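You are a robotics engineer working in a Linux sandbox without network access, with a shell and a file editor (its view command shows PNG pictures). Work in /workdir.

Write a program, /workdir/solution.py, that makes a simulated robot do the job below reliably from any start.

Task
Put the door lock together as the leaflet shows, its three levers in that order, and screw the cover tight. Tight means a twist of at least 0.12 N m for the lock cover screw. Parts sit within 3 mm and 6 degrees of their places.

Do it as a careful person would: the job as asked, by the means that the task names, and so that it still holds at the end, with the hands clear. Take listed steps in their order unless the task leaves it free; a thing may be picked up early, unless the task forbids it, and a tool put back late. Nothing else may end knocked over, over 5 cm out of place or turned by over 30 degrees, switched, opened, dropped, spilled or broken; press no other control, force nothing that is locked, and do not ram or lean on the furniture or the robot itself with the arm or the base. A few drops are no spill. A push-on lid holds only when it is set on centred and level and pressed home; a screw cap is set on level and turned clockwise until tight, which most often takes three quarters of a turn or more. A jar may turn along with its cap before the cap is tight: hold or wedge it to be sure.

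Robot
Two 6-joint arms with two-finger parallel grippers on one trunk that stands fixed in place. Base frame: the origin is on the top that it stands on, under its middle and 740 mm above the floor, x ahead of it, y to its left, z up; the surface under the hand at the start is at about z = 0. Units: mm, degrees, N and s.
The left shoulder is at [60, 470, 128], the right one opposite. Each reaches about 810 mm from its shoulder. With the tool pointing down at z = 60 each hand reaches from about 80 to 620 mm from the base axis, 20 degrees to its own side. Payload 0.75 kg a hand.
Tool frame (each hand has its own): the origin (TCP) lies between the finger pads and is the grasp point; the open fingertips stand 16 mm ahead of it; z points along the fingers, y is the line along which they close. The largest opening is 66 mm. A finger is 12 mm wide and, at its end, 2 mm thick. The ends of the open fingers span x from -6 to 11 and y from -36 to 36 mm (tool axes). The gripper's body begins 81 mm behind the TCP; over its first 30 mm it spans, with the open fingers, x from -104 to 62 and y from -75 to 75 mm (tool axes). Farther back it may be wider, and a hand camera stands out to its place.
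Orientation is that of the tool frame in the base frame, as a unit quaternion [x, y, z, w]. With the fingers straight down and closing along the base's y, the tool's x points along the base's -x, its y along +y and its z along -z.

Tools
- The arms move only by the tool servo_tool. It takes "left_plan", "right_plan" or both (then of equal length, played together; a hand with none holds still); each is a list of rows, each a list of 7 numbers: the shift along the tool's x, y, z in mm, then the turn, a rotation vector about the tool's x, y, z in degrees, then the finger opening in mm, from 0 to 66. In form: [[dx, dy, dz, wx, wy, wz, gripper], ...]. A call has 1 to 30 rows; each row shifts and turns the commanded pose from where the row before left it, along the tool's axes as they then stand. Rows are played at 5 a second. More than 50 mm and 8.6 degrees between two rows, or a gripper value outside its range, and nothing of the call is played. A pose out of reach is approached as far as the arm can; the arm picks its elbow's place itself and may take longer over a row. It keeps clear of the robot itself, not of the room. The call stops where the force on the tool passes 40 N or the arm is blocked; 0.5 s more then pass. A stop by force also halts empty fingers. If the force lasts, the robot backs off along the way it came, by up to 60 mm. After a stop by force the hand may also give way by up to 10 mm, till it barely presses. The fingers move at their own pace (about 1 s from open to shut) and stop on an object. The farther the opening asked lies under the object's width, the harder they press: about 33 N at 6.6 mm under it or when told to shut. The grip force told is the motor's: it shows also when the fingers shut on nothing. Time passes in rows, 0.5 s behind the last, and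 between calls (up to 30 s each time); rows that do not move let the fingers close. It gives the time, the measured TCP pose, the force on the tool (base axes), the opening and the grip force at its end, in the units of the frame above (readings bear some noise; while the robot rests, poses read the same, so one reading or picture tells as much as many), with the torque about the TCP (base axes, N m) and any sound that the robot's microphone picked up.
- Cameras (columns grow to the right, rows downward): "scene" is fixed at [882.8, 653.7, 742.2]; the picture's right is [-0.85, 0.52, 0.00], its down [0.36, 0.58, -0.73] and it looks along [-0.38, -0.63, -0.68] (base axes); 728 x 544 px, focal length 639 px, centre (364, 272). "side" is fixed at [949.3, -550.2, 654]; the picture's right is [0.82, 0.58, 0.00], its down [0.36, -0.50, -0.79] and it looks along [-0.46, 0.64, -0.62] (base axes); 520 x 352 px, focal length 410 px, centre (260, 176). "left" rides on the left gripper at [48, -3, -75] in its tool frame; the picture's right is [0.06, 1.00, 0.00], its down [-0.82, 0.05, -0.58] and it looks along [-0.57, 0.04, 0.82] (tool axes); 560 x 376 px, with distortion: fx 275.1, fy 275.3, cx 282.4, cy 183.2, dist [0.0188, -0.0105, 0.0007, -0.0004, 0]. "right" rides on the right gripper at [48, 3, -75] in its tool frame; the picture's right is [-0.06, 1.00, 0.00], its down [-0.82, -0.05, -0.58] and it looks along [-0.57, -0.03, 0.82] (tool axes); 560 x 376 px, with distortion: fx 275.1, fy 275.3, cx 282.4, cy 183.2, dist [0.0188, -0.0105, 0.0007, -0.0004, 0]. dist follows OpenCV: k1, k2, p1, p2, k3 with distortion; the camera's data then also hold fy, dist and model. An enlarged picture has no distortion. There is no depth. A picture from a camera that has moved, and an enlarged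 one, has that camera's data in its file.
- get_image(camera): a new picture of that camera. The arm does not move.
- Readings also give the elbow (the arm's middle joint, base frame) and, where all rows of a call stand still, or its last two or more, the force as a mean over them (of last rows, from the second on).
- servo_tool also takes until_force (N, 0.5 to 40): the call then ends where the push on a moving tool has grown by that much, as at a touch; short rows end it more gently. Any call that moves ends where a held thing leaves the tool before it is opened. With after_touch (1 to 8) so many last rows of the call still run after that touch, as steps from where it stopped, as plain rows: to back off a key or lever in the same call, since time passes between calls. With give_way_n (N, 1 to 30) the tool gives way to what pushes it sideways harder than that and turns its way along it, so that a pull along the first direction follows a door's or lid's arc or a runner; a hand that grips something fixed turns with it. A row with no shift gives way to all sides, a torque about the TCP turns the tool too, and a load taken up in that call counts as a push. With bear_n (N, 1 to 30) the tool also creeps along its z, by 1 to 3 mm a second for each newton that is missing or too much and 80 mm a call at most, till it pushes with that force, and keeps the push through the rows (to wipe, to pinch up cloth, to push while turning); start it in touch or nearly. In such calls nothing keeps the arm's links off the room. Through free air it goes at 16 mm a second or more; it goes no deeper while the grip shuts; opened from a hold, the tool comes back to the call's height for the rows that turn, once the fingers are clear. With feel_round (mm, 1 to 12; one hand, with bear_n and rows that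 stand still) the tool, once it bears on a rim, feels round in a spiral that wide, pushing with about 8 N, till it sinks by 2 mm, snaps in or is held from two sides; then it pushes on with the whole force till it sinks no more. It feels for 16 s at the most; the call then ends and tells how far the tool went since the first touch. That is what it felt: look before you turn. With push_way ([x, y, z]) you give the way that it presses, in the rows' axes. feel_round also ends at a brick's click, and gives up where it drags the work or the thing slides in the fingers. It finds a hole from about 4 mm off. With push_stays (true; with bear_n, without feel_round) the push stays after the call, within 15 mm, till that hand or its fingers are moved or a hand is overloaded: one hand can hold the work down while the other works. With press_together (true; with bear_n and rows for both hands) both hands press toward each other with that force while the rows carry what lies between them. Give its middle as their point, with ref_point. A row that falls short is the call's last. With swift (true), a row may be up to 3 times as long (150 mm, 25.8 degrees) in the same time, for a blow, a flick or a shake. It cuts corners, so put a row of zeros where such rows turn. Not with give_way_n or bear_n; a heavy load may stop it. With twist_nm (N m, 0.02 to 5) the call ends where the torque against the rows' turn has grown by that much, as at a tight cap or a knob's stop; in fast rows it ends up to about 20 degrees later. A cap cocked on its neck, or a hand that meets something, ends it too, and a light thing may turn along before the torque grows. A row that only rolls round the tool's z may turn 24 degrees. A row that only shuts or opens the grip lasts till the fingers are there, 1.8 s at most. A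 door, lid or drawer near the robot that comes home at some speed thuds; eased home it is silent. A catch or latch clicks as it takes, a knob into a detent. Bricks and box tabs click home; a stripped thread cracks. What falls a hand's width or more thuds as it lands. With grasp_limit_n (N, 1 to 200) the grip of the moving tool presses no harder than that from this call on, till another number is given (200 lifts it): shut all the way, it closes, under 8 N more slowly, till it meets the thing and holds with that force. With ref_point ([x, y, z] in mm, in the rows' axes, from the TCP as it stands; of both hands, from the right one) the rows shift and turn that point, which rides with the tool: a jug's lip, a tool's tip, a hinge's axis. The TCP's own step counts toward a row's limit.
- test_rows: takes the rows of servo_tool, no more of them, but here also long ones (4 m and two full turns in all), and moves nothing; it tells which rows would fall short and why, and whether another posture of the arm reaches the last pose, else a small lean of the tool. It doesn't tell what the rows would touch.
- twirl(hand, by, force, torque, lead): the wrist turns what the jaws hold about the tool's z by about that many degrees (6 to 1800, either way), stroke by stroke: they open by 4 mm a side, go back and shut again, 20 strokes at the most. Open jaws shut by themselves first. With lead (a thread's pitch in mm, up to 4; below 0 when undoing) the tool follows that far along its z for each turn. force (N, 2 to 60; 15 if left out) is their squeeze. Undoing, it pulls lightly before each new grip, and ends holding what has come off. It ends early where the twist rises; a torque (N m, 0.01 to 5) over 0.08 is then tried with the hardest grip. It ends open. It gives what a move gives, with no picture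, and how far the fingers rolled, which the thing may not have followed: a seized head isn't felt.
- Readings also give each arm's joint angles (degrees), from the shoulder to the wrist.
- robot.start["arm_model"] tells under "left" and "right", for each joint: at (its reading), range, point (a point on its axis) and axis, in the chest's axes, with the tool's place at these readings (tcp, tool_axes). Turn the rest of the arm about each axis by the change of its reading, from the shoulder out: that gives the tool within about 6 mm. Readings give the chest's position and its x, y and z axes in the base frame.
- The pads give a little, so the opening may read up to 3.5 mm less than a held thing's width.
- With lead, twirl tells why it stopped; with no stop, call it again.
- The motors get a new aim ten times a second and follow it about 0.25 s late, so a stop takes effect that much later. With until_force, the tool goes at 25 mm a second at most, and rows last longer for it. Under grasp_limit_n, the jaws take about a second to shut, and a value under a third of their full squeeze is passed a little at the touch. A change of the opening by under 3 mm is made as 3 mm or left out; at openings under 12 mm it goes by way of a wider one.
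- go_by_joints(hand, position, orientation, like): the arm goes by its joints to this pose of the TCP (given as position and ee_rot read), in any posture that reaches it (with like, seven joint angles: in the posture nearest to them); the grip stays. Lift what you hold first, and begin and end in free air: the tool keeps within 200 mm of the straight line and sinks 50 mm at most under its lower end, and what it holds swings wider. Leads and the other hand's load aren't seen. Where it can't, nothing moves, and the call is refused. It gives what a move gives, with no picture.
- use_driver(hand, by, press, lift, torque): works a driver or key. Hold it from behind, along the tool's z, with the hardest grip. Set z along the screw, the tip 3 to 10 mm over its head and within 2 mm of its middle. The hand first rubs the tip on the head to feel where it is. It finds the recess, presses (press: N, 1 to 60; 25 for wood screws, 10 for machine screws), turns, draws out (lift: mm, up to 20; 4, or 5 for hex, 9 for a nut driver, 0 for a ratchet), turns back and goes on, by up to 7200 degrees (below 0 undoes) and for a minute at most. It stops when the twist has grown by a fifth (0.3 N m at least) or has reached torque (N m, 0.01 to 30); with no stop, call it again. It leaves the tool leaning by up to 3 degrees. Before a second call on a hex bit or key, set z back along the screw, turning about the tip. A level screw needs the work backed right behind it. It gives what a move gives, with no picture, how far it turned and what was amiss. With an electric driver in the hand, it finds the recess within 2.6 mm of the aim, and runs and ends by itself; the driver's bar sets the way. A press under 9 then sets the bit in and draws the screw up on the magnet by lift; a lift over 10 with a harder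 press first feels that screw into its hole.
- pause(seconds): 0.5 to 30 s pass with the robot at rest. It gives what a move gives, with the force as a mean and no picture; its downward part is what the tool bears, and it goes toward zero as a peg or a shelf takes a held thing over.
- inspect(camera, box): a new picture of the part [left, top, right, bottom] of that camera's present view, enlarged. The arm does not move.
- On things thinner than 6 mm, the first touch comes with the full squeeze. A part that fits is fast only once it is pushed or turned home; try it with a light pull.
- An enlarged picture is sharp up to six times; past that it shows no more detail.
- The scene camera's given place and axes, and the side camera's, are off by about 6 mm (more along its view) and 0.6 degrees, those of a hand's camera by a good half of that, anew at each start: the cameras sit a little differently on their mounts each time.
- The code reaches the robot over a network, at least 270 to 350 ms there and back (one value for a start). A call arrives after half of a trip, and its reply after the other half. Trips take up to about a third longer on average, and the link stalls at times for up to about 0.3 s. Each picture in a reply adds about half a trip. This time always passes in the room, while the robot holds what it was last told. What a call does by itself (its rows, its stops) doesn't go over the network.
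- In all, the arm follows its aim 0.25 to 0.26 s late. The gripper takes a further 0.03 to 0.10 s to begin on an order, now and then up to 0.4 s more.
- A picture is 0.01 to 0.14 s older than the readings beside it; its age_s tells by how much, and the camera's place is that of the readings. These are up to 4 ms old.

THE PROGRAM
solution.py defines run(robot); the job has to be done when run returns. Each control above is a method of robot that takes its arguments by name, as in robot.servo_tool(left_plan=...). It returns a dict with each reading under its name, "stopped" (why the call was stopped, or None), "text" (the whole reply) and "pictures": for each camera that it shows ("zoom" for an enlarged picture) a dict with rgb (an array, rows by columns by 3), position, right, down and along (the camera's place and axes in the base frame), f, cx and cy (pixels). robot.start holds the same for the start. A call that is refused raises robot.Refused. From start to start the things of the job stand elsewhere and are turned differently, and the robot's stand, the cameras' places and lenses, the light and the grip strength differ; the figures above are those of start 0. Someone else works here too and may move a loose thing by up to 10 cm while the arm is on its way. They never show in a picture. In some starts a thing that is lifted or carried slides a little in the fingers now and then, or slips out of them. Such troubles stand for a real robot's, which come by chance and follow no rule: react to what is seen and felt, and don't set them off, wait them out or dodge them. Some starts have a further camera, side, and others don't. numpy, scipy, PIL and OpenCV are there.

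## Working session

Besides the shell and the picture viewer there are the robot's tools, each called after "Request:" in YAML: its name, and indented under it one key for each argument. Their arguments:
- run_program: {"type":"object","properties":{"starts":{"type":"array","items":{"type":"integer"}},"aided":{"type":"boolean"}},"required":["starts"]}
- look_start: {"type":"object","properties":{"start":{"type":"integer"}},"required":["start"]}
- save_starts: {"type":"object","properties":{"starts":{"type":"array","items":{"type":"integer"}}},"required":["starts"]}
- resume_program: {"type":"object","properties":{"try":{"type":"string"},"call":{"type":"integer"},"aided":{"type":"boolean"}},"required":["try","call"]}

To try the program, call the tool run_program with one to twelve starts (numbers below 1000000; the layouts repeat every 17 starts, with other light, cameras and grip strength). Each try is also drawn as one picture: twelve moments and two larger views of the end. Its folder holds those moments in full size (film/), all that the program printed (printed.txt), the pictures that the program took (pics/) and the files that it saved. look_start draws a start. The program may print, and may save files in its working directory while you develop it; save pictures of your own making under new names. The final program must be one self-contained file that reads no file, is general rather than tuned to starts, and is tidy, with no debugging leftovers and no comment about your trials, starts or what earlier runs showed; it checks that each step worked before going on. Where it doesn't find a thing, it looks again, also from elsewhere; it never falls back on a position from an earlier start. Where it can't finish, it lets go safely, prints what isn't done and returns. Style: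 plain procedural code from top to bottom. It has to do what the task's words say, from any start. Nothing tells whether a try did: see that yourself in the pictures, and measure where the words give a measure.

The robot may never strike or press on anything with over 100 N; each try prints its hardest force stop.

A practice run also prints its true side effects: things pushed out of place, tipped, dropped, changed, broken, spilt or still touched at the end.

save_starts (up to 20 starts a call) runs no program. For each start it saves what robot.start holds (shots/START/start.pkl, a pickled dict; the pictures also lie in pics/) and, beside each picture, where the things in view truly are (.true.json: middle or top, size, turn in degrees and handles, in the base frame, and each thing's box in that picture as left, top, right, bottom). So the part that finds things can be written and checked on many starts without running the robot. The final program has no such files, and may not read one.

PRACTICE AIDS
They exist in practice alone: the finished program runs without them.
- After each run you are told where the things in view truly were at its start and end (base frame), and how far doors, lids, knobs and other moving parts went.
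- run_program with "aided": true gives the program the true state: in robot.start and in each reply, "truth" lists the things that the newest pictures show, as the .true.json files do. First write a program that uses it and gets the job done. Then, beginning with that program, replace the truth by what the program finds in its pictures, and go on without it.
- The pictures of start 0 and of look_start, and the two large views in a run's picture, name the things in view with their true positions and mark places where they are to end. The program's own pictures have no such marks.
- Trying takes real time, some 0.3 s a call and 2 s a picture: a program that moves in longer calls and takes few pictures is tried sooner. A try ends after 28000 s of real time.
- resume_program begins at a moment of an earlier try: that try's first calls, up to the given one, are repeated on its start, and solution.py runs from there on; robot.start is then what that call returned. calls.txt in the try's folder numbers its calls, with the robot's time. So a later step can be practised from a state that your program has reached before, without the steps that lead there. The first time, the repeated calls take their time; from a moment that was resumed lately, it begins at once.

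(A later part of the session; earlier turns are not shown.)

Request:
run_program:
  starts: [251,252,253,254,255,256,257,259,261,262,263,276]
  aided: true

```text
start 251: the program ran to its end; ended at 913 s after 609 calls; force stops 0; side effects: none; picture: runs/041_start251/film.png
truly, at the start (base frame, mm): rim lock case middle [520.0, 28.0, 25.0], turned -80.0 degrees; latch bolt middle [352.0, -331.0, 16.0], turned -20.0 degrees; latch spring middle [545.0, -221.0, 14.0], turned 2.0 degrees; spindle follower middle [634.0, -249.0, 8.0], turned 78.0 degrees; dead bolt middle [387.0, -247.0, 20.0], turned 157.0 degrees; brass lock lever middle [518.0, -303.0, 19.0], turned 81.0 degrees; blued lock lever middle [474.0, -296.0, 19.0], turned 81.0 degrees; copper lock lever middle [562.0, -310.0, 19.0], turned 81.0 degrees; lock cover middle [566.0, 251.0, 20.0], turned 144.0 degrees; lock cover screw middle [404.0, 299.0, 13.0], turned -161.0 degrees; lock cover screw middle [439.0, 189.0, 4.0], turned -121.0 degrees; lock parts board middle [467.0, -243.0, 9.0], turned 81.0 degrees; lock leaflet middle [163.0, -50.0, 133.0], turned 90.0 degrees; short screwdriver middle [386.0, 369.0, 57.0], turned -92.0 degrees; lock cover board middle [453.0, 303.0, 23.0], turned 83.0 degrees
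truly, at the end (base frame, mm): rim lock case middle [377.0, -32.0, 25.0], turned -2.0 degrees; latch bolt middle [346.0, -9.0, 35.0], turned -2.0 degrees; latch spring middle [545.0, -225.0, 14.0], turned 1.0 degrees; spindle follower middle [634.0, -249.0, 8.0], turned 78.0 degrees; dead bolt middle [388.0, -253.0, 17.0], turned 159.0 degrees; brass lock lever middle [518.0, -309.0, 19.0], turned 81.0 degrees; blued lock lever middle [474.0, -302.0, 19.0], turned 81.0 degrees; copper lock lever middle [563.0, -316.0, 19.0], turned 81.0 degrees; lock cover middle [566.0, 251.0, 20.0], turned 144.0 degrees; lock cover screw middle [404.0, 299.0, 13.0], turned -161.0 degrees; lock cover screw middle [439.0, 189.0, 4.0], turned -121.0 degrees; short screwdriver middle [386.0, 369.0, 57.0], turned -92.0 degrees; lock cover board middle [453.0, 303.0, 23.0], turned 83.0 degrees; laser level middle [230.0, 870.0, 95.0], turned -90.0 degrees; lock parts board middle [467.0, -249.0, 9.0], turned 81.0 degrees

start 252: the program ran to its end; ended at 447 s after 284 calls; force stops 0; side effects: none; picture: runs/041_start252/film.png
truly, at the start (base frame, mm): rim lock case middle [506.0, 77.0, 25.0], turned 175.0 degrees; latch bolt middle [357.0, -243.0, 16.0], turned 89.0 degrees; latch spring middle [589.0, -177.0, 14.0], turned -76.0 degrees; spindle follower middle [472.0, -178.0, 17.0], turned 107.0 degrees; dead bolt middle [377.0, -82.0, 18.0], turned -153.0 degrees; brass lock lever middle [514.0, -251.0, 19.0], turned 83.0 degrees; blued lock lever middle [469.0, -245.0, 19.0], turned 83.0 degrees; copper lock lever middle [559.0, -256.0, 19.0], turned 83.0 degrees; lock cover middle [597.0, 352.0, 20.0], turned -50.0 degrees; lock cover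 screw middle [463.0, 359.0, 13.0], turned 27.0 degrees; lock cover screw middle [438.0, 386.0, 13.0], turned -34.0 degrees; lock leaflet middle [179.0, 39.0, 133.0], turned 96.0 degrees; lock parts board middle [460.0, -192.0, 9.0], turned 83.0 degrees; short screwdriver middle [403.0, 433.0, 57.0], turned -87.0 degrees; lock cover board middle [476.0, 373.0, 23.0], turned 88.0 degrees
truly, at the end (base frame, mm): rim lock case middle [382.0, 70.0, 25.0], turned 100.0 degrees; latch bolt middle [366.0, 34.0, 35.0], turned 100.0 degrees; latch spring middle [589.0, -177.0, 14.0], turned -76.0 degrees; spindle follower middle [472.0, -178.0, 17.0], turned 107.0 degrees; dead bolt middle [377.0, -82.0, 18.0], turned -153.0 degrees; brass lock lever middle [514.0, -251.0, 19.0], turned 83.0 degrees; blued lock lever middle [469.0, -245.0, 19.0], turned 83.0 degrees; copper lock lever middle [559.0, -256.0, 19.0], turned 83.0 degrees; lock cover middle [597.0, 352.0, 20.0], turned -50.0 degrees; lock cover screw middle [463.0, 359.0, 13.0], turned 27.0 degrees; lock cover screw middle [438.0, 386.0, 13.0], turned -34.0 degrees; short screwdriver middle [403.0, 433.0, 57.0], turned -87.0 degrees; lock cover board middle [476.0, 373.0, 23.0], turned 88.0 degrees; lock parts board middle [460.0, -192.0, 9.0], turned 83.0 degrees

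start 253: the program ran to its end; ended at 525 s after 375 calls; force stops 0; side effects: none; picture: runs/041_start253/film.png
truly, at the start (base frame, mm): rim lock case middle [499.0, 16.0, 25.0], turned -15.0 degrees; latch bolt middle [242.0, -247.0, 7.0], turned -94.0 degrees; latch spring middle [394.0, -162.0, 14.0], turned -56.0 degrees; spindle follower middle [462.0, -157.0, 17.0], turned -58.0 degrees; dead bolt middle [490.0, -225.0, 20.0], turned -159.0 degrees; brass lock lever middle [531.0, -310.0, 19.0], turned 91.0 degrees; blued lock lever middle [486.0, -311.0, 19.0], turned 91.0 degrees; copper lock lever middle [576.0, -308.0, 19.0], turned 91.0 degrees; lock cover middle [551.0, 375.0, 21.0], turned -85.0 degrees; lock cover screw middle [520.0, 228.0, 13.0], turned -35.0 degrees; lock cover screw middle [582.0, 262.0, 13.0], turned -54.0 degrees; short screwdriver middle [402.0, 351.0, 57.0], turned -82.0 degrees; lock leaflet middle [199.0, 60.0, 133.0], turned 86.0 degrees; lock cover board middle [479.0, 298.0, 23.0], turned 93.0 degrees; lock parts board middle [469.0, -259.0, 9.0], turned 91.0 degrees
truly, at the end (base frame, mm): rim lock case middle [420.0, -30.0, 25.0], turned 3.0 degrees; latch bolt middle [386.0, -10.0, 35.0], turned 3.0 degrees; latch spring middle [455.0, -1.0, 33.0], turned 3.0 degrees; spindle follower middle [422.0, -28.0, 36.0], turned -131.0 degrees; dead bolt middle [395.0, -58.0, 36.0], turned 3.0 degrees; brass lock lever middle [531.0, -310.0, 19.0], turned 91.0 degrees; blued lock lever middle [486.0, -311.0, 19.0], turned 91.0 degrees; copper lock lever middle [576.0, -308.0, 19.0], turned 91.0 degrees; lock cover middle [551.0, 375.0, 21.0], turned -85.0 degrees; lock cover screw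 middle [520.0, 228.0, 13.0], turned -35.0 degrees; lock cover screw middle [582.0, 262.0, 13.0], turned -54.0 degrees; short screwdriver middle [402.0, 351.0, 57.0], turned -82.0 degrees; laser level middle [230.0, 870.0, 95.0], turned -90.0 degrees; lock cover board middle [479.0, 298.0, 23.0], turned 93.0 degrees; lock parts board middle [469.0, -259.0, 9.0], turned 91.0 degrees

start 254: the program ran to its end; ended at 524 s after 359 calls; force stops 0; side effects: none; picture: runs/041_start254/film.png
truly, at the start (base frame, mm): rim lock case middle [440.0, 33.0, 25.0], turned 12.0 degrees; latch bolt middle [329.0, -243.0, 15.0], turned 143.0 degrees; latch spring middle [585.0, -164.0, 14.0], turned 9.0 degrees; spindle follower middle [504.0, -227.0, 17.0], turned 28.0 degrees; dead bolt middle [441.0, -256.0, 25.0], turned 113.0 degrees; brass lock lever middle [554.0, -265.0, 19.0], turned 113.0 degrees; blued lock lever middle [512.0, -282.0, 19.0], turned 113.0 degrees; copper lock lever middle [595.0, -247.0, 19.0], turned 113.0 degrees; lock cover middle [604.0, 376.0, 21.0], turned -146.0 degrees; lock cover screw middle [483.0, 307.0, 13.0], turned -29.0 degrees; lock cover screw middle [548.0, 195.0, 4.0], turned -64.0 degrees; lock leaflet middle [177.0, 83.0, 133.0], turned 89.0 degrees; short screwdriver middle [421.0, 347.0, 57.0], turned -78.0 degrees; lock cover board middle [501.0, 300.0, 23.0], turned 97.0 degrees
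truly, at the end (base frame, mm): rim lock case middle [406.0, -38.0, 25.0], turned 14.0 degrees; latch bolt middle [369.0, -24.0, 35.0], turned 13.0 degrees; latch spring middle [436.0, -4.0, 33.0], turned 14.0 degrees; spindle follower middle [408.0, -36.0, 36.0], turned 60.0 degrees; dead bolt middle [387.0, -70.0, 36.0], turned 13.0 degrees; brass lock lever middle [554.0, -265.0, 19.0], turned 113.0 degrees; blued lock lever middle [512.0, -282.0, 19.0], turned 113.0 degrees; copper lock lever middle [595.0, -247.0, 19.0], turned 113.0 degrees; lock cover middle [604.0, 376.0, 21.0], turned -146.0 degrees; lock cover screw middle [483.0, 307.0, 13.0], turned -29.0 degrees; lock cover screw middle [548.0, 195.0, 4.0], turned -64.0 degrees; short screwdriver middle [421.0, 347.0, 57.0], turned -78.0 degrees; laser level middle [230.0, 870.0, 95.0], turned -90.0 degrees; lock cover board middle [501.0, 300.0, 23.0], turned 97.0 degrees; lock parts board middle [478.0, -240.0, 9.0], turned 113.0 degrees

start 255: the program ran to its end; ended at 729 s after 479 calls; force stops 0; side effects: none; picture: runs/041_start255/film.png
truly, at the start (base frame, mm): rim lock case middle [482.0, 22.0, 25.0], turned -151.0 degrees; latch bolt middle [326.0, -237.0, 14.0], turned 140.0 degrees; latch spring middle [382.0, -165.0, 14.0], turned 77.0 degrees; spindle follower middle [405.0, -319.0, 17.0], turned -101.0 degrees; dead bolt middle [430.0, -220.0, 25.0], turned 90.0 degrees; brass lock lever middle [530.0, -272.0, 19.0], turned 90.0 degrees; blued lock lever middle [485.0, -272.0, 19.0], turned 90.0 degrees; copper lock lever middle [575.0, -272.0, 19.0], turned 90.0 degrees; lock cover middle [500.0, 390.0, 19.0], turned -101.0 degrees; lock cover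 screw middle [483.0, 269.0, 13.0], turned 119.0 degrees; lock cover screw middle [458.0, 172.0, 4.0], turned 117.0 degrees; lock leaflet middle [179.0, 97.0, 133.0], turned 91.0 degrees; short screwdriver middle [380.0, 346.0, 57.0], turned -78.0 degrees; lock cover board middle [461.0, 299.0, 23.0], turned 97.0 degrees; lock parts board middle [470.0, -220.0, 9.0], turned 90.0 degrees
truly, at the end (base frame, mm): rim lock case middle [386.0, -9.0, 25.0], turned -95.0 degrees; latch bolt middle [411.0, 22.0, 35.0], turned -95.0 degrees; latch spring middle [411.0, -47.0, 33.0], turned -95.0 degrees; spindle follower middle [388.0, -11.0, 36.0], turned -49.0 degrees; dead bolt middle [363.0, 19.0, 36.0], turned -95.0 degrees; brass lock lever middle [360.0, -2.0, 33.0], turned -94.0 degrees; blued lock lever middle [360.0, -2.0, 36.0], turned -95.0 degrees; copper lock lever middle [575.0, -272.0, 19.0], turned 90.0 degrees; lock cover middle [500.0, 390.0, 19.0], turned -101.0 degrees; lock cover screw middle [483.0, 269.0, 13.0], turned 119.0 degrees; lock cover screw middle [458.0, 172.0, 4.0], turned 117.0 degrees; short screwdriver middle [380.0, 346.0, 57.0], turned -78.0 degrees; laser level switch middle [230.0, 870.0, 147.0], turned to -10.0 degrees (shut -10.0, open 10.0); lock cover board middle [461.0, 299.0, 23.0], turned 97.0 degrees; laser level middle [230.0, 870.0, 95.0], turned -90.0 degrees; lock parts board middle [470.0, -220.0, 9.0], turned 90.0 degrees
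truly, parts that move: laser level switch turns from -10 (shut) to 10 (open) degrees: -10 at the start, -10 to -10 on the way, -10 at the end

start 256: the program ran to its end; ended at 702 s after 475 calls; force stops 0; side effects: none; picture: runs/041_start256/film.png
truly, at the start (base frame, mm): rim lock case middle [441.0, -27.0, 25.0], turned 94.0 degrees; latch bolt middle [370.0, -244.0, 16.0], turned -81.0 degrees; latch spring middle [434.0, -394.0, 5.0], turned -4.0 degrees; spindle follower middle [507.0, -259.0, 17.0], turned 126.0 degrees; dead bolt middle [495.0, -170.0, 17.0], turned 166.0 degrees; brass lock lever middle [533.0, -330.0, 19.0], turned 84.0 degrees; blued lock lever middle [488.0, -325.0, 19.0], turned 84.0 degrees; copper lock lever middle [577.0, -334.0, 19.0], turned 84.0 degrees; lock cover middle [552.0, 199.0, 23.0], turned -59.0 degrees; lock cover screw middle [451.0, 340.0, 12.0], turned 77.0 degrees; lock cover screw middle [436.0, 218.0, 13.0], turned -137.0 degrees; lock leaflet middle [200.0, 57.0, 133.0], turned 92.0 degrees; short screwdriver middle [392.0, 279.0, 57.0], turned -71.0 degrees; lock cover board middle [478.0, 242.0, 23.0], turned 103.0 degrees; lock parts board middle [478.0, -271.0, 9.0], turned 84.0 degrees
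truly, at the end (base frame, mm): rim lock case middle [397.0, -16.0, 25.0], turned 87.0 degrees; latch bolt middle [373.0, -47.0, 35.0], turned 87.0 degrees; latch spring middle [371.0, 21.0, 33.0], turned -93.0 degrees; spindle follower middle [395.0, -13.0, 36.0], turned -47.0 degrees; dead bolt middle [421.0, -43.0, 36.0], turned 87.0 degrees; brass lock lever middle [423.0, -22.0, 33.0], turned 87.0 degrees; blued lock lever middle [423.0, -22.0, 36.0], turned 87.0 degrees; copper lock lever middle [577.0, -334.0, 19.0], turned 84.0 degrees; lock cover middle [552.0, 199.0, 23.0], turned -59.0 degrees; lock cover screw middle [451.0, 340.0, 12.0], turned 77.0 degrees; lock cover screw middle [436.0, 218.0, 13.0], turned -137.0 degrees; laser level middle [230.0, 820.0, 95.0], turned -90.0 degrees; short screwdriver middle [392.0, 279.0, 57.0], turned -71.0 degrees; lock parts board middle [478.0, -271.0, 9.0], turned 84.0 degrees; lock cover board middle [478.0, 242.0, 23.0], turned 103.0 degrees

start 257: the program ran to its end; ended at 682 s after 451 calls; force stops 0; side effects: none; picture: runs/041_start257/film.png
truly, at the start (base frame, mm): rim lock case middle [457.0, 37.0, 25.0], turned -11.0 degrees; latch bolt middle [331.0, -230.0, 11.0], turned 78.0 degrees; latch spring middle [608.0, -120.0, 14.0], turned 80.0 degrees; spindle follower middle [387.0, -158.0, 17.0], turned 27.0 degrees; dead bolt middle [440.0, -289.0, 22.0], turned 90.0 degrees; brass lock lever middle [535.0, -276.0, 19.0], turned 90.0 degrees; blued lock lever middle [490.0, -276.0, 19.0], turned 90.0 degrees; copper lock lever middle [580.0, -276.0, 19.0], turned 90.0 degrees; lock cover middle [595.0, 267.0, 18.0], turned -125.0 degrees; lock cover screw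 middle [457.0, 316.0, 13.0], turned 150.0 degrees; lock cover screw middle [397.0, 199.0, 7.0], turned -89.0 degrees; lock leaflet middle [177.0, 69.0, 133.0], turned 85.0 degrees; short screwdriver middle [393.0, 370.0, 57.0], turned -88.0 degrees; lock cover board middle [465.0, 310.0, 23.0], turned 87.0 degrees; lock parts board middle [474.0, -224.0, 9.0], turned 90.0 degrees
truly, at the end (base frame, mm): rim lock case middle [399.0, -27.0, 25.0], turned 0.0 degrees; latch bolt middle [367.0, -4.0, 35.0], turned 0.0 degrees; latch spring middle [435.0, 0.0, 33.0], turned -1.0 degrees; spindle follower middle [402.0, -24.0, 36.0], turned -134.0 degrees; dead bolt middle [373.0, -53.0, 36.0], turned 0.0 degrees; brass lock lever middle [395.0, -53.0, 33.0], turned 0.0 degrees; blued lock lever middle [395.0, -52.0, 36.0], turned 0.0 degrees; copper lock lever middle [580.0, -276.0, 19.0], turned 90.0 degrees; lock cover middle [595.0, 267.0, 18.0], turned -125.0 degrees; lock cover screw middle [457.0, 316.0, 13.0], turned 150.0 degrees; lock cover screw middle [397.0, 199.0, 7.0], turned -89.0 degrees; short screwdriver middle [393.0, 370.0, 57.0], turned -88.0 degrees; lock cover board middle [465.0, 310.0, 23.0], turned 87.0 degrees; lock parts board middle [475.0, -224.0, 9.0], turned 90.0 degrees

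start 259: the program ran to its end; ended at 578 s after 378 calls; force stops 0; side effects: none; picture: runs/041_start259/film.png
truly, at the start (base frame, mm): rim lock case middle [498.0, -6.0, 25.0], turned -13.0 degrees; latch bolt middle [287.0, -359.0, 14.0], turned 26.0 degrees; latch spring middle [438.0, -207.0, 14.0], turned -26.0 degrees; spindle follower middle [504.0, -170.0, 8.0], turned 33.0 degrees; dead bolt middle [363.0, -175.0, 13.0], turned 178.0 degrees; brass lock lever middle [495.0, -343.0, 19.0], turned 88.0 degrees; blued lock lever middle [450.0, -342.0, 19.0], turned 88.0 degrees; copper lock lever middle [540.0, -344.0, 19.0], turned 88.0 degrees; lock cover middle [606.0, 325.0, 20.0], turned 64.0 degrees; lock cover screw middle [515.0, 193.0, 13.0], turned -7.0 degrees; lock cover screw middle [463.0, 214.0, 13.0], turned -177.0 degrees; short screwdriver middle [412.0, 316.0, 57.0], turned -79.0 degrees; lock leaflet middle [171.0, -81.0, 133.0], turned 87.0 degrees; lock cover board middle [492.0, 267.0, 23.0], turned 95.0 degrees; lock parts board middle [437.0, -289.0, 9.0], turned 88.0 degrees
truly, at the end (base frame, mm): rim lock case middle [398.0, 26.0, 25.0], turned 15.0 degrees; latch bolt middle [361.0, 38.0, 35.0], turned 16.0 degrees; latch spring middle [425.0, 62.0, 33.0], turned -164.0 degrees; spindle follower middle [399.0, 28.0, 36.0], turned 62.0 degrees; dead bolt middle [379.0, -6.0, 36.0], turned 15.0 degrees; brass lock lever middle [495.0, -343.0, 19.0], turned 88.0 degrees; blued lock lever middle [450.0, -342.0, 19.0], turned 88.0 degrees; copper lock lever middle [540.0, -344.0, 19.0], turned 88.0 degrees; lock cover middle [606.0, 325.0, 20.0], turned 64.0 degrees; lock cover screw middle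 [515.0, 193.0, 13.0], turned -7.0 degrees; lock cover screw middle [463.0, 214.0, 13.0], turned -177.0 degrees; short screwdriver middle [412.0, 316.0, 57.0], turned -79.0 degrees; laser level middle [230.0, 820.0, 95.0], turned -90.0 degrees; lock parts board middle [437.0, -289.0, 9.0], turned 88.0 degrees; lock cover board middle [492.0, 267.0, 23.0], turned 95.0 degrees
truly, parts that move: laser level switch turns from -10 (shut) to 10 (open) degrees: -10 at the start, -10 to -10 on the way, -10 at the end

start 261: the program ran to its end; ended at 1120 s after 827 calls; force stops 0; side effects: none; picture: runs/041_start261/film.png
truly, at the start (base frame, mm): rim lock case middle [508.0, 24.0, 25.0], turned -168.0 degrees; latch bolt middle [329.0, -244.0, 16.0], turned -160.0 degrees; latch spring middle [539.0, -228.0, 14.0], turned 97.0 degrees; spindle follower middle [528.0, -152.0, 17.0], turned -92.0 degrees; dead bolt middle [401.0, -149.0, 17.0], turned 129.0 degrees; brass lock lever middle [522.0, -293.0, 19.0], turned 73.0 degrees; blued lock lever middle [479.0, -280.0, 19.0], turned 73.0 degrees; copper lock lever middle [565.0, -306.0, 19.0], turned 73.0 degrees; lock cover middle [537.0, 288.0, 24.0], turned 92.0 degrees; lock cover screw middle [595.0, 173.0, 4.0], turned -160.0 degrees; lock cover screw middle [464.0, 365.0, 13.0], turned 82.0 degrees; lock leaflet middle [192.0, 141.0, 133.0], turned 93.0 degrees; short screwdriver middle [401.0, 341.0, 57.0], turned -83.0 degrees; lock parts board middle [479.0, -226.0, 9.0], turned 73.0 degrees; lock cover board middle [477.0, 287.0, 23.0], turned 92.0 degrees
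truly, at the end (base frame, mm): rim lock case middle [407.0, 30.0, 25.0], turned 83.0 degrees; latch bolt middle [381.0, 0.0, 35.0], turned 83.0 degrees; latch spring middle [385.0, 69.0, 33.0], turned 85.0 degrees; spindle follower middle [405.0, 32.0, 36.0], turned -47.0 degrees; dead bolt middle [429.0, 1.0, 36.0], turned 83.0 degrees; brass lock lever middle [525.0, -292.0, 19.0], turned 74.0 degrees; blued lock lever middle [482.0, -279.0, 19.0], turned 74.0 degrees; copper lock lever middle [569.0, -305.0, 19.0], turned 74.0 degrees; lock cover middle [537.0, 288.0, 24.0], turned 92.0 degrees; lock cover screw middle [595.0, 173.0, 4.0], turned -160.0 degrees; lock cover screw middle [464.0, 365.0, 13.0], turned 82.0 degrees; short screwdriver middle [401.0, 341.0, 57.0], turned -83.0 degrees; laser level switch middle [230.0, 870.0, 147.0], turned to -10.0 degrees (shut -10.0, open 10.0); laser level middle [230.0, 870.0, 95.0], turned -90.0 degrees; lock cover board middle [477.0, 287.0, 23.0], turned 92.0 degrees; lock parts board middle [483.0, -225.0, 9.0], turned 74.0 degrees
truly, parts that move: laser level switch turns from -10 (shut) to 10 (open) degrees: -10 at the start, -10 to -10 on the way, -10 at the end

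start 262: the program ran to its end; ended at 743 s after 525 calls; force stops 0; side effects: none; picture: runs/041_start262/film.png
truly, at the start (base frame, mm): rim lock case middle [528.0, 20.0, 25.0], turned -164.0 degrees; latch bolt middle [380.0, -155.0, 16.0], turned 2.0 degrees; latch spring middle [587.0, -212.0, 14.0], turned 63.0 degrees; spindle follower middle [432.0, -224.0, 17.0], turned -103.0 degrees; dead bolt middle [432.0, -342.0, 8.0], turned -3.0 degrees; brass lock lever middle [514.0, -280.0, 19.0], turned 85.0 degrees; blued lock lever middle [469.0, -276.0, 19.0], turned 85.0 degrees; copper lock lever middle [559.0, -284.0, 19.0], turned 85.0 degrees; lock cover middle [519.0, 302.0, 23.0], turned -92.0 degrees; lock cover screw middle [603.0, 299.0, 13.0], turned 54.0 degrees; lock cover screw middle [521.0, 176.0, 13.0], turned 151.0 degrees; lock leaflet middle [181.0, 124.0, 133.0], turned 86.0 degrees; short screwdriver middle [397.0, 308.0, 57.0], turned -80.0 degrees; lock cover board middle [476.0, 258.0, 23.0], turned 95.0 degrees; lock parts board middle [459.0, -223.0, 9.0], turned 85.0 degrees
truly, at the end (base frame, mm): rim lock case middle [372.0, 5.0, 25.0], turned 86.0 degrees; latch bolt middle [348.0, -27.0, 35.0], turned 86.0 degrees; latch spring middle [348.0, 43.0, 33.0], turned -94.0 degrees; spindle follower middle [371.0, 7.0, 36.0], turned -47.0 degrees; dead bolt middle [396.0, -23.0, 36.0], turned 86.0 degrees; brass lock lever middle [514.0, -280.0, 19.0], turned 85.0 degrees; blued lock lever middle [469.0, -276.0, 19.0], turned 85.0 degrees; copper lock lever middle [559.0, -284.0, 19.0], turned 85.0 degrees; lock cover middle [521.0, 306.0, 23.0], turned -94.0 degrees; lock cover screw middle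 [604.0, 301.0, 13.0], turned 52.0 degrees; lock cover screw middle [520.0, 180.0, 13.0], turned 150.0 degrees; short screwdriver middle [398.0, 314.0, 57.0], turned -81.0 degrees; laser level middle [230.0, 870.0, 95.0], turned -90.0 degrees; lock cover board middle [476.0, 263.0, 23.0], turned 94.0 degrees; lock parts board middle [459.0, -223.0, 9.0], turned 85.0 degrees

start 263: the program ran to its end; ended at 1077 s after 765 calls; force stops 0; side effects: none; picture: runs/041_start263/film.png
truly, at the start (base frame, mm): rim lock case middle [475.0, 86.0, 25.0], turned -3.0 degrees; latch bolt middle [254.0, -174.0, 7.0], turned -102.0 degrees; latch spring middle [508.0, -115.0, 14.0], turned -130.0 degrees; spindle follower middle [461.0, -128.0, 17.0], turned 4.0 degrees; dead bolt middle [578.0, -127.0, 18.0], turned -25.0 degrees; brass lock lever middle [562.0, -253.0, 19.0], turned 93.0 degrees; blued lock lever middle [518.0, -255.0, 19.0], turned 93.0 degrees; copper lock lever middle [607.0, -250.0, 19.0], turned 93.0 degrees; lock cover middle [555.0, 308.0, 24.0], turned 118.0 degrees; lock cover screw middle [444.0, 319.0, 13.0], turned -111.0 degrees; lock cover screw middle [455.0, 359.0, 13.0], turned -97.0 degrees; lock leaflet middle [198.0, 134.0, 133.0], turned 99.0 degrees; lock parts board middle [500.0, -204.0, 9.0], turned 93.0 degrees; short screwdriver middle [408.0, 416.0, 57.0], turned -86.0 degrees; lock cover board middle [481.0, 358.0, 23.0], turned 89.0 degrees
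truly, at the end (base frame, mm): rim lock case middle [415.0, 12.0, 25.0], turned 94.0 degrees; latch bolt middle [395.0, -22.0, 35.0], turned 95.0 degrees; latch spring middle [385.0, 47.0, 33.0], turned 94.0 degrees; spindle follower middle [413.0, 14.0, 36.0], turned 135.0 degrees; dead bolt middle [442.0, -11.0, 36.0], turned 94.0 degrees; brass lock lever middle [563.0, -253.0, 19.0], turned 93.0 degrees; blued lock lever middle [518.0, -255.0, 19.0], turned 93.0 degrees; copper lock lever middle [607.0, -251.0, 19.0], turned 93.0 degrees; lock cover middle [555.0, 308.0, 24.0], turned 118.0 degrees; lock cover screw middle [444.0, 319.0, 13.0], turned -111.0 degrees; lock cover screw middle [455.0, 359.0, 13.0], turned -97.0 degrees; short screwdriver middle [408.0, 416.0, 57.0], turned -86.0 degrees; lock cover board middle [481.0, 358.0, 23.0], turned 89.0 degrees; laser level middle [230.0, 920.0, 95.0], turned -90.0 degrees; lock parts board middle [500.0, -204.0, 9.0], turned 93.0 degrees

start 276: the program ran to its end; ended at 625 s after 414 calls; force stops 0; side effects: none; picture: runs/041_start276/film.png
truly, at the start (base frame, mm): rim lock case middle [498.0, -6.0, 25.0], turned -13.0 degrees; latch bolt middle [287.0, -359.0, 14.0], turned 26.0 degrees; latch spring middle [438.0, -207.0, 14.0], turned -26.0 degrees; spindle follower middle [504.0, -170.0, 8.0], turned 33.0 degrees; dead bolt middle [363.0, -175.0, 13.0], turned 178.0 degrees; brass lock lever middle [495.0, -343.0, 19.0], turned 88.0 degrees; blued lock lever middle [450.0, -342.0, 19.0], turned 88.0 degrees; copper lock lever middle [540.0, -344.0, 19.0], turned 88.0 degrees; lock cover middle [606.0, 325.0, 20.0], turned 64.0 degrees; lock cover screw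 middle [515.0, 193.0, 13.0], turned -7.0 degrees; lock cover screw middle [463.0, 214.0, 13.0], turned -177.0 degrees; lock leaflet middle [171.0, -81.0, 133.0], turned 87.0 degrees; short screwdriver middle [412.0, 316.0, 57.0], turned -79.0 degrees; lock cover board middle [492.0, 267.0, 23.0], turned 95.0 degrees; lock parts board middle [437.0, -289.0, 9.0], turned 88.0 degrees
truly, at the end (base frame, mm): rim lock case middle [410.0, -17.0, 25.0], turned -1.0 degrees; latch bolt middle [378.0, 5.0, 35.0], turned -1.0 degrees; latch spring middle [448.0, 9.0, 33.0], turned 179.0 degrees; spindle follower middle [412.0, -16.0, 36.0], turned 46.0 degrees; dead bolt middle [384.0, -43.0, 36.0], turned -1.0 degrees; brass lock lever middle [495.0, -344.0, 19.0], turned 88.0 degrees; blued lock lever middle [450.0, -342.0, 19.0], turned 88.0 degrees; copper lock lever middle [540.0, -345.0, 19.0], turned 89.0 degrees; lock cover middle [606.0, 325.0, 20.0], turned 64.0 degrees; lock cover screw middle [515.0, 193.0, 13.0], turned -7.0 degrees; lock cover screw middle [463.0, 214.0, 13.0], turned -177.0 degrees; short screwdriver middle [412.0, 316.0, 57.0], turned -79.0 degrees; laser level middle [230.0, 820.0, 95.0], turned -90.0 degrees; lock parts board middle [437.0, -290.0, 9.0], turned 89.0 degrees; lock cover board middle [492.0, 267.0, 23.0], turned 95.0 degrees
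```

```bash
cd /workdir; ls runs | tail -15; grep -E 'UPTURNED|!! (fit_part|CRASH)|CHECKED|FORCED' runs/041_*/log.txt | cut -c1-220 | head -60
```

```text
040_start249
040_start34006
040_start8503
041_start251
041_start252
041_start253
041_start254
041_start255
041_start256
041_start257
041_start259
041_start261
041_start262
041_start263
041_start276
runs/041_start251/log.txt: 470.4 UPTURNED latch the latch offers the right hand no grip ([430.0, -450.0, 12.0], -165.0, 90)
runs/041_start251/log.txt: 566.5 CHECKED [] True
runs/041_start251/log.txt: 592.2 !! fit_part the fingers did not get hold of the latch
runs/041_start251/log.txt: 611.0 !! fit_part the fingers did not get hold of the latch
runs/041_start251/log.txt: 687.0 !! fit_part the fingers did not get hold of the latch
runs/041_start251/log.txt: 706.8 !! fit_part the fingers did not get hold of the latch
runs/041_start251/log.txt: 796.9 !! fit_part the fingers did not get hold of the latch
runs/041_start251/log.txt: 819.8 !! fit_part the fingers did not get hold of the latch
runs/041_start252/log.txt: 231.2 UPTURNED latch None ([387.0, -414.0, 6.0], 46.0, 178)
runs/041_start252/log.txt: 312.7 CHECKED [] True
runs/041_start253/log.txt: 200.3 UPTURNED dead bolt None ([430.0, -418.0, 8.0], -102.0, 173)
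runs/041_start253/log.txt: 257.7 CHECKED [] True
runs/041_start254/log.txt: 153.2 UPTURNED dead bolt None ([467.0, -420.0, 7.0], -111.0, 178)
runs/041_start254/log.txt: 207.0 CHECKED [] True
runs/041_start255/log.txt: 344.8 UPTURNED blued lever the blued lever offers the right hand no grip ([414.0, -458.0, 2.0], 0.0, 0)
runs/041_start255/log.txt: 409.7 CHECKED [] True
runs/041_start256/log.txt: 282.0 UPTURNED blued lever None ([445.0, -468.0, 2.0], 40.0, 180)
runs/041_start256/log.txt: 329.1 CHECKED [] True
runs/041_start257/log.txt: 174.3 UPTURNED blued lever None ([423.0, -441.0, 2.0], 51.0, 180)
runs/041_start257/log.txt: 235.3 CHECKED [] True
runs/041_start259/log.txt: 201.1 CHECKED [] True
runs/041_start259/log.txt: 447.5 CHECKED ['latch', 'follower', 'spring'] True
runs/041_start259/log.txt: 461.2 !! fit_part the dead bolt is not where it was
runs/041_start259/log.txt: 509.7 CHECKED ['latch', 'follower', 'spring'] True
runs/041_start261/log.txt: 255.8 CHECKED [] True
runs/041_start261/log.txt: 324.3 FORCED latch
runs/041_start261/log.txt: 541.5 CHECKED ['latch', 'follower'] False
runs/041_start261/log.txt: 618.9 CHECKED [] True
runs/041_start261/log.txt: 816.6 !! fit_part the latch does not go down into its seat
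runs/041_start261/log.txt: 816.6 !! fit_part the latch does not go down into its seat
runs/041_start261/log.txt: 845.7 CHECKED [] True
runs/041_start262/log.txt: 236.1 CHECKED [] True
runs/041_start262/log.txt: 296.8 FORCED latch
runs/041_start262/log.txt: 512.0 !! fit_part the spring does not go down into its seat
runs/041_start262/log.txt: 549.7 CHECKED ['latch', 'follower'] False
runs/041_start263/log.txt: 167.6 CHECKED [] True
runs/041_start263/log.txt: 268.1 FORCED latch
runs/041_start263/log.txt: 483.2 !! fit_part the spring does not go down into its seat
runs/041_start263/log.txt: 519.2 CHECKED ['latch', 'follower'] False
runs/041_start263/log.txt: 701.0 !! fit_part the case is not where it was
runs/041_start263/log.txt: 701.0 !! fit_part the case is not where it was
runs/041_start263/log.txt: 767.7 CHECKED [] True
runs/041_start263/log.txt: 854.0 CHECKED [] True
runs/041_start276/log.txt: 184.7 CHECKED [] True
runs/041_start276/log.txt: 514.6 CHECKED ['latch', 'follower', 'spring'] True
```

```bash
cd /workdir; cat dev/force.py; cat solution.py; wc -l src/*.py
```

```text
"""Development only: puts parts into awkward states before the job goes on."""
from x import *
import load as L
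def push_in(part,shaken):
    todo=[part]; off,rev,bring=L.offsets_for,L.review,L.bring_in
    def offsets(name): return (off(name)[0],7.0) if name in todo else off(name)
    def review(hand,name):
        if name not in todo: return rev(hand,name)
        set_fingers(hand,66,4); todo[0]='done'; believe(name,SEATS[name],(.3,.3,.3,.5,.5,.5),on='case'); now['home'].add(name); log('FORCED',name)
    def bring_in(hand,name):
        bring(hand,name)
        if todo[0]=='done': todo[0]=None; now['shaken']=bool(shaken)
    L.offsets_for,L.review,L.bring_in=offsets,review,bring_in
def upturn(name):
    keep=L.seat_costs,L.seat_plan,RESTS[name],L.footing
    L.seat_costs=lambda h,n: np.where(GRIPS[n][0][:,2,2]>.97,0,np.inf)
    L.seat_plan=lambda *a: (np.inf,None,0); L.footing=lambda n,a,s: (s,0.)
    RESTS[name]=[(ry(p),ry(180)) for p in (104,-104,112,-112)]+L.TOPPLES[:1]
    def step():
        L.locate(name)
        if place(name)[2,2]<-.9: return True
        L.bring_in('right',name)
    log('UPTURNED',name,persist(step,tries=7),true_of(name))
    L.seat_costs,L.seat_plan,RESTS[name],L.footing=keep; now['fumbles'][name]=0
    return True
def flip_first(name): STEPS[0]=('survey',lambda: L.survey() and upturn(name))
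import sys,os; sys.path.insert(0,'/workdir/dev')
from force import *
def run(robot):
    n=int(os.getcwd().split('start')[-1]); last=5
    if n in (251,252): flip_first('latch'); last=2
    if n in (253,254): flip_first('dead bolt')
    if n in (255,256,257): flip_first('blued lever'); last=7
    if n in (261,262,263): push_in('latch',0)
    go(robot,last=last)
   101 src/10_geometry.py
   104 src/20_solids.py
   217 src/30_models.py
   172 src/40_fit.py
   137 src/45_search.py
   155 src/50_belief.py
   149 src/60_arm.py
   186 src/70_look.py
   135 src/72_find.py
   148 src/75_paths.py
   119 src/78_locate.py
   181 src/80_grips.py
   119 src/82_pick.py
   133 src/83_regrasp.py
   136 src/84_seat.py
   149 src/86_case.py
   120 src/88_drive.py
   205 src/90_run.py
  2666 total
```

```bash
cd /workdir; cp solution.py dev/harness_041.py; rm -rf src_041; cp -r src src_041; python dev/build.py solution.py | grep -v Trouble; wc solution.py; python -c "
import ast,sys
s=open('solution.py').read(); ast.parse(s); print(max(len(l) for l in s.splitlines()))"; grep -nE 'open\(|pickle|truth|import ' solution.py; cp solution.py solution_042.py; cat src/90_run.py
```

```text
unused ['run']
twice []
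2696 lines; over 120: 0 over 130: 0 max 120
  2695  17043 126471 solution.py
120
8:import contextlib
9:import functools
10:import itertools
12:import cv2
13:import numpy as np
14:from numpy.linalg import inv, norm
15:from scipy import ndimage
16:from scipy.spatial import ConvexHull
17:from scipy.spatial.distance import cdist
18:from scipy.spatial.transform import Rotation
# ---------------------------------------------------------------- the job


def hand_for(name):
    """The hand that is to fit a thing."""
    if name not in state:
        return "left" if name in ("cover", "driver", *SCREWS) else "right"
    return nearer_hand((2 * place(name) + place("case"))[:3, 3] / 3)


def choose_grip(hand, name, spot):
    """The best grip on a thing, and what each grip would cost from the next time that it is put down."""
    plans = [seat_costs(hand, name)]
    grip = best_grip(hand, name, GRIPS[name], plans[0])
    while grip["cost"] > len(plans) * TOLL + 1.5 and len(plans) < 4:
        plans.append(detour_costs(hand, name, spot, plans[-1]))
        grip = best_grip(hand, name, GRIPS[name], plans[-1])
    return grip, plans[-2:][0]


def shift_about(hand, name, fumbles):
    """Get a thing that offers no proper grip to lie better: take the case away from it, pinch it anyhow, or rake it."""
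    T = place(name)
    beside = apart(MODELS[name], T, MODELS["case"], place("case"), 50) < 50 and not over("case", T[:3, 3])
    if beside and name not in now["hemmed"]:
        now["fumbles"][name] = fumbles
        return now["hemmed"].add(name)
    grip = dict(best_grip(hand, name, rough_grips(name), 0), least=0.8)
    if grip["cost"] == np.inf or fumbles % 2:
        rake(hand, name)
    pick(hand, name, grip)
    set_aside(hand, name)


def bring_in(hand, name):
    """Pick a thing up and seat it; where no grip serves for both, put it down so that it lies better."""
    look_over(place(name)[:3, 3], hand=hand)
    look_at_furniture(hand, place(name)[:3, 3], 40)
    examine(hand, name)
    if judge(name):
        return
    spot, fumbles = free_spot(hand, name), now["fumbles"].get(name, 0)
    grip, later = choose_grip(hand, name, spot)
    now["fumbles"][name] = fumbles + 1
    if grip["cost"] == np.inf or fumbles % 4 > 1:
        return shift_about(hand, name, fumbles)
    pick(hand, name, grip)
    cost, seating, drop = seat_plan(hand, name, seatings(name))
    detour, T = put_plan(hand, name, spot, later) if cost > TOLL else (np.inf, None)
    if detour < cost:
        put_down(hand, name, T)
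    elif cost == np.inf:
        raise Trouble("the %s cannot be seated as it lies in the fingers" % name)
    else:
        now["shaken"] = True
        insert(hand, name, seating, drop)
        review(hand, name)
        # The parts are looked over again after a mishap, and before the cover hides them.
        now["shaken"] = not seated(name) or name == LEVERS[-1]


def fit_part(name):
    """Have a part in its seat, after all that go in before it. Tells whether it has been seen there."""
    locate("case")
    locate(name)
    if seated(name):
        return True
    turn, inside = PARTS.index(name), over("case", place(name)[:3, 3])
    # A lever or the cover that lies askew on the others hides them.
    earlier = PARTS[:turn] if turn < (4 if inside else 8) else []
    if not all(map(fit_part, earlier)):
        return False
    # A part that is in the case already is put right where the case stands, if a hand can reach its seat there.
    reach, hand = min((seat_costs(hand, name).min() if inside else np.inf, hand) for hand in HANDS)
    if reach > 8:
        hand = hand_for(name)
        bring_case(hand, [name] if inside else [part for part in PARTS[min(turn, 8):] if hand_for(part) == hand])
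    if not now["shaken"] or check_inside(earlier):
        bring_in(hand, name)
    return seated(name)


def check_inside(parts):
    """Whether these parts, as far as nothing holds them down, are seen to be still in their seats."""
    doubtful = parts[:3] + parts[3:][-1:]
    for distance, lean in ((230, 0), (170, 32)):
        if doubtful:
            hand = look_over(place("case")[:3, 3] + 30 * UP, distance, lean)
            insist(hand, "case", 0.42, adrift("case", 2, 2))
            doubtful = [name for name in doubtful
                        if not (look_at(hand, name, 0.42, adrift(name, 1, 3)) and judge(name))]
    now["missed"].update({name: place(name)[:3, 3] for name in doubtful})
    now["shaken"] = False
    return not doubtful


def fit_screw(name):
    """Stand a screw in its hole and run it down. Tells whether its head has been seen on the cover."""
    if not (fit_part("cover") and fit_part(name)):
        return False
    if standing(name) > 0.5:
        hand = hand_for("driver")
        bring_case(hand, SCREWS)
        run_down(hand, name)
    return seated(name) and standing(name) < 0.5


def stow_driver():
    """Have the driver stand in its block."""
    if "driver" in now["missed"]:
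        now["missed"]["tool board"] = place("tool board")[:3, 3]
        locate("tool board")
        block = (place("tool board") @ SEATS["driver"])[:3, 3]
        if find_in_seat("driver", look_over(block + 50 * UP), block):
            del now["missed"]["driver"]
    locate("driver")
    if not seated("driver"):
        bring_in(nearer_hand(place("driver")[:3, 3]), "driver")
    return seated("driver")


def tighten_screws():
    """Fetch the driver, give each screw its twist and put the driver back."""
    if not (all(map(fit_screw, SCREWS)) and stow_driver()):
        return False
    hand = hand_for("driver")
    bring_case(hand, SCREWS)
    make_way_for(hand)
    grip = best_grip(hand, "driver", GRIPS["driver"], FROM_BEHIND)
    if grip["cost"] == np.inf:
        miss("driver", "offers the %s hand no grip" % hand)
    pick(hand, "driver", grip)
    for screw in SCREWS * 4:
        if screw not in now["tight"] and drive(hand, screw) >= TWIST:
            now["tight"].add(screw)
    recover()
    return len(now["tight"]) == len(SCREWS)


def recover():
    """Set down what a hand still holds and bring both hands clear."""
    for hand in HANDS:
        load = load_of(hand)
        if load and width_of(hand) < 0.5:
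            now["missed"][load] = place(load)[:3, 3]
            forget(load)
        elif load:
            glide(hand, shift(0, 0, max(75 - corners_of(load)[:, 2].min(), 0)) @ tip(hand), 8, free=False)
            set_aside(hand, load)
        if not load_of(hand) and room(gripper(width_of(hand)), tip(hand), surroundings()) < 15:
            let_go(hand, max(width_of(hand) + 6, opening[hand]))


def set_aside(hand, name):
    """Put the driver into its block if it will go, and anything else down on a free spot as best the hand can."""
    if name == "driver" and now["fumbles"].get(name, 0) < 3:
        now["fumbles"][name] = now["fumbles"].get(name, 0) + 1
        locate("tool board")
        if seat_plan(hand, name, SEATS[name][None])[0] < np.inf:
            now["witnesses"].discard(other_hand(hand))
            insert(hand, name, SEATS[name], 0)
            return review(hand, name)
    spot = free_spot(hand, name)
    T = put_plan(hand, name, spot, np.zeros(len(GRIPS[name][0])))[1]
    if T is None:
        T = spot @ on_bench(name, frame(place(name)[:3, :3]))
        T = shift(0, 0, max(2 - apply(T @ inv(state[name]), gripper(width_of(hand))["corners"])[:, 2].min(), 0)) @ T
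    put_down(hand, name, T)


def withdraw():
    """Bring both hands clear of the work."""
    for hand in HANDS:
        park(hand)
    return True


def persist(step, *arguments, tries=20, seconds=1200):
    """Repeat a step until it tells that its work is done. Gives None then, else the reason for its failure."""
    reason, end = "it did not come right", now["reading"]["time_s"] + seconds
    while tries and now["reading"]["time_s"] < end:
        tries -= 1
        try:
            recover()
            if step(*arguments):
                return None
        except Exception as trouble:
            reason = trouble
    return reason


STEPS = [("finding the parts", survey), *[("fitting the " + name, fit_part, name) for name in PARTS[:8]],
         *[("fitting the " + name, fit_screw, name) for name in SCREWS],
         ("tightening the screws", tighten_screws), ("putting the driver back", stow_driver)]


def run(robot):
    wake(robot)
    for k, (_, step, *arguments) in enumerate(STEPS):
        reason = persist(step, *arguments)
        if reason:
            print("Not done: %s (%s)." % ("; ".join(title for title, *_ in STEPS[k:]), reason))
            break
    if persist(withdraw, tries=4):
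        print("Not done: bringing the hands clear.")
```

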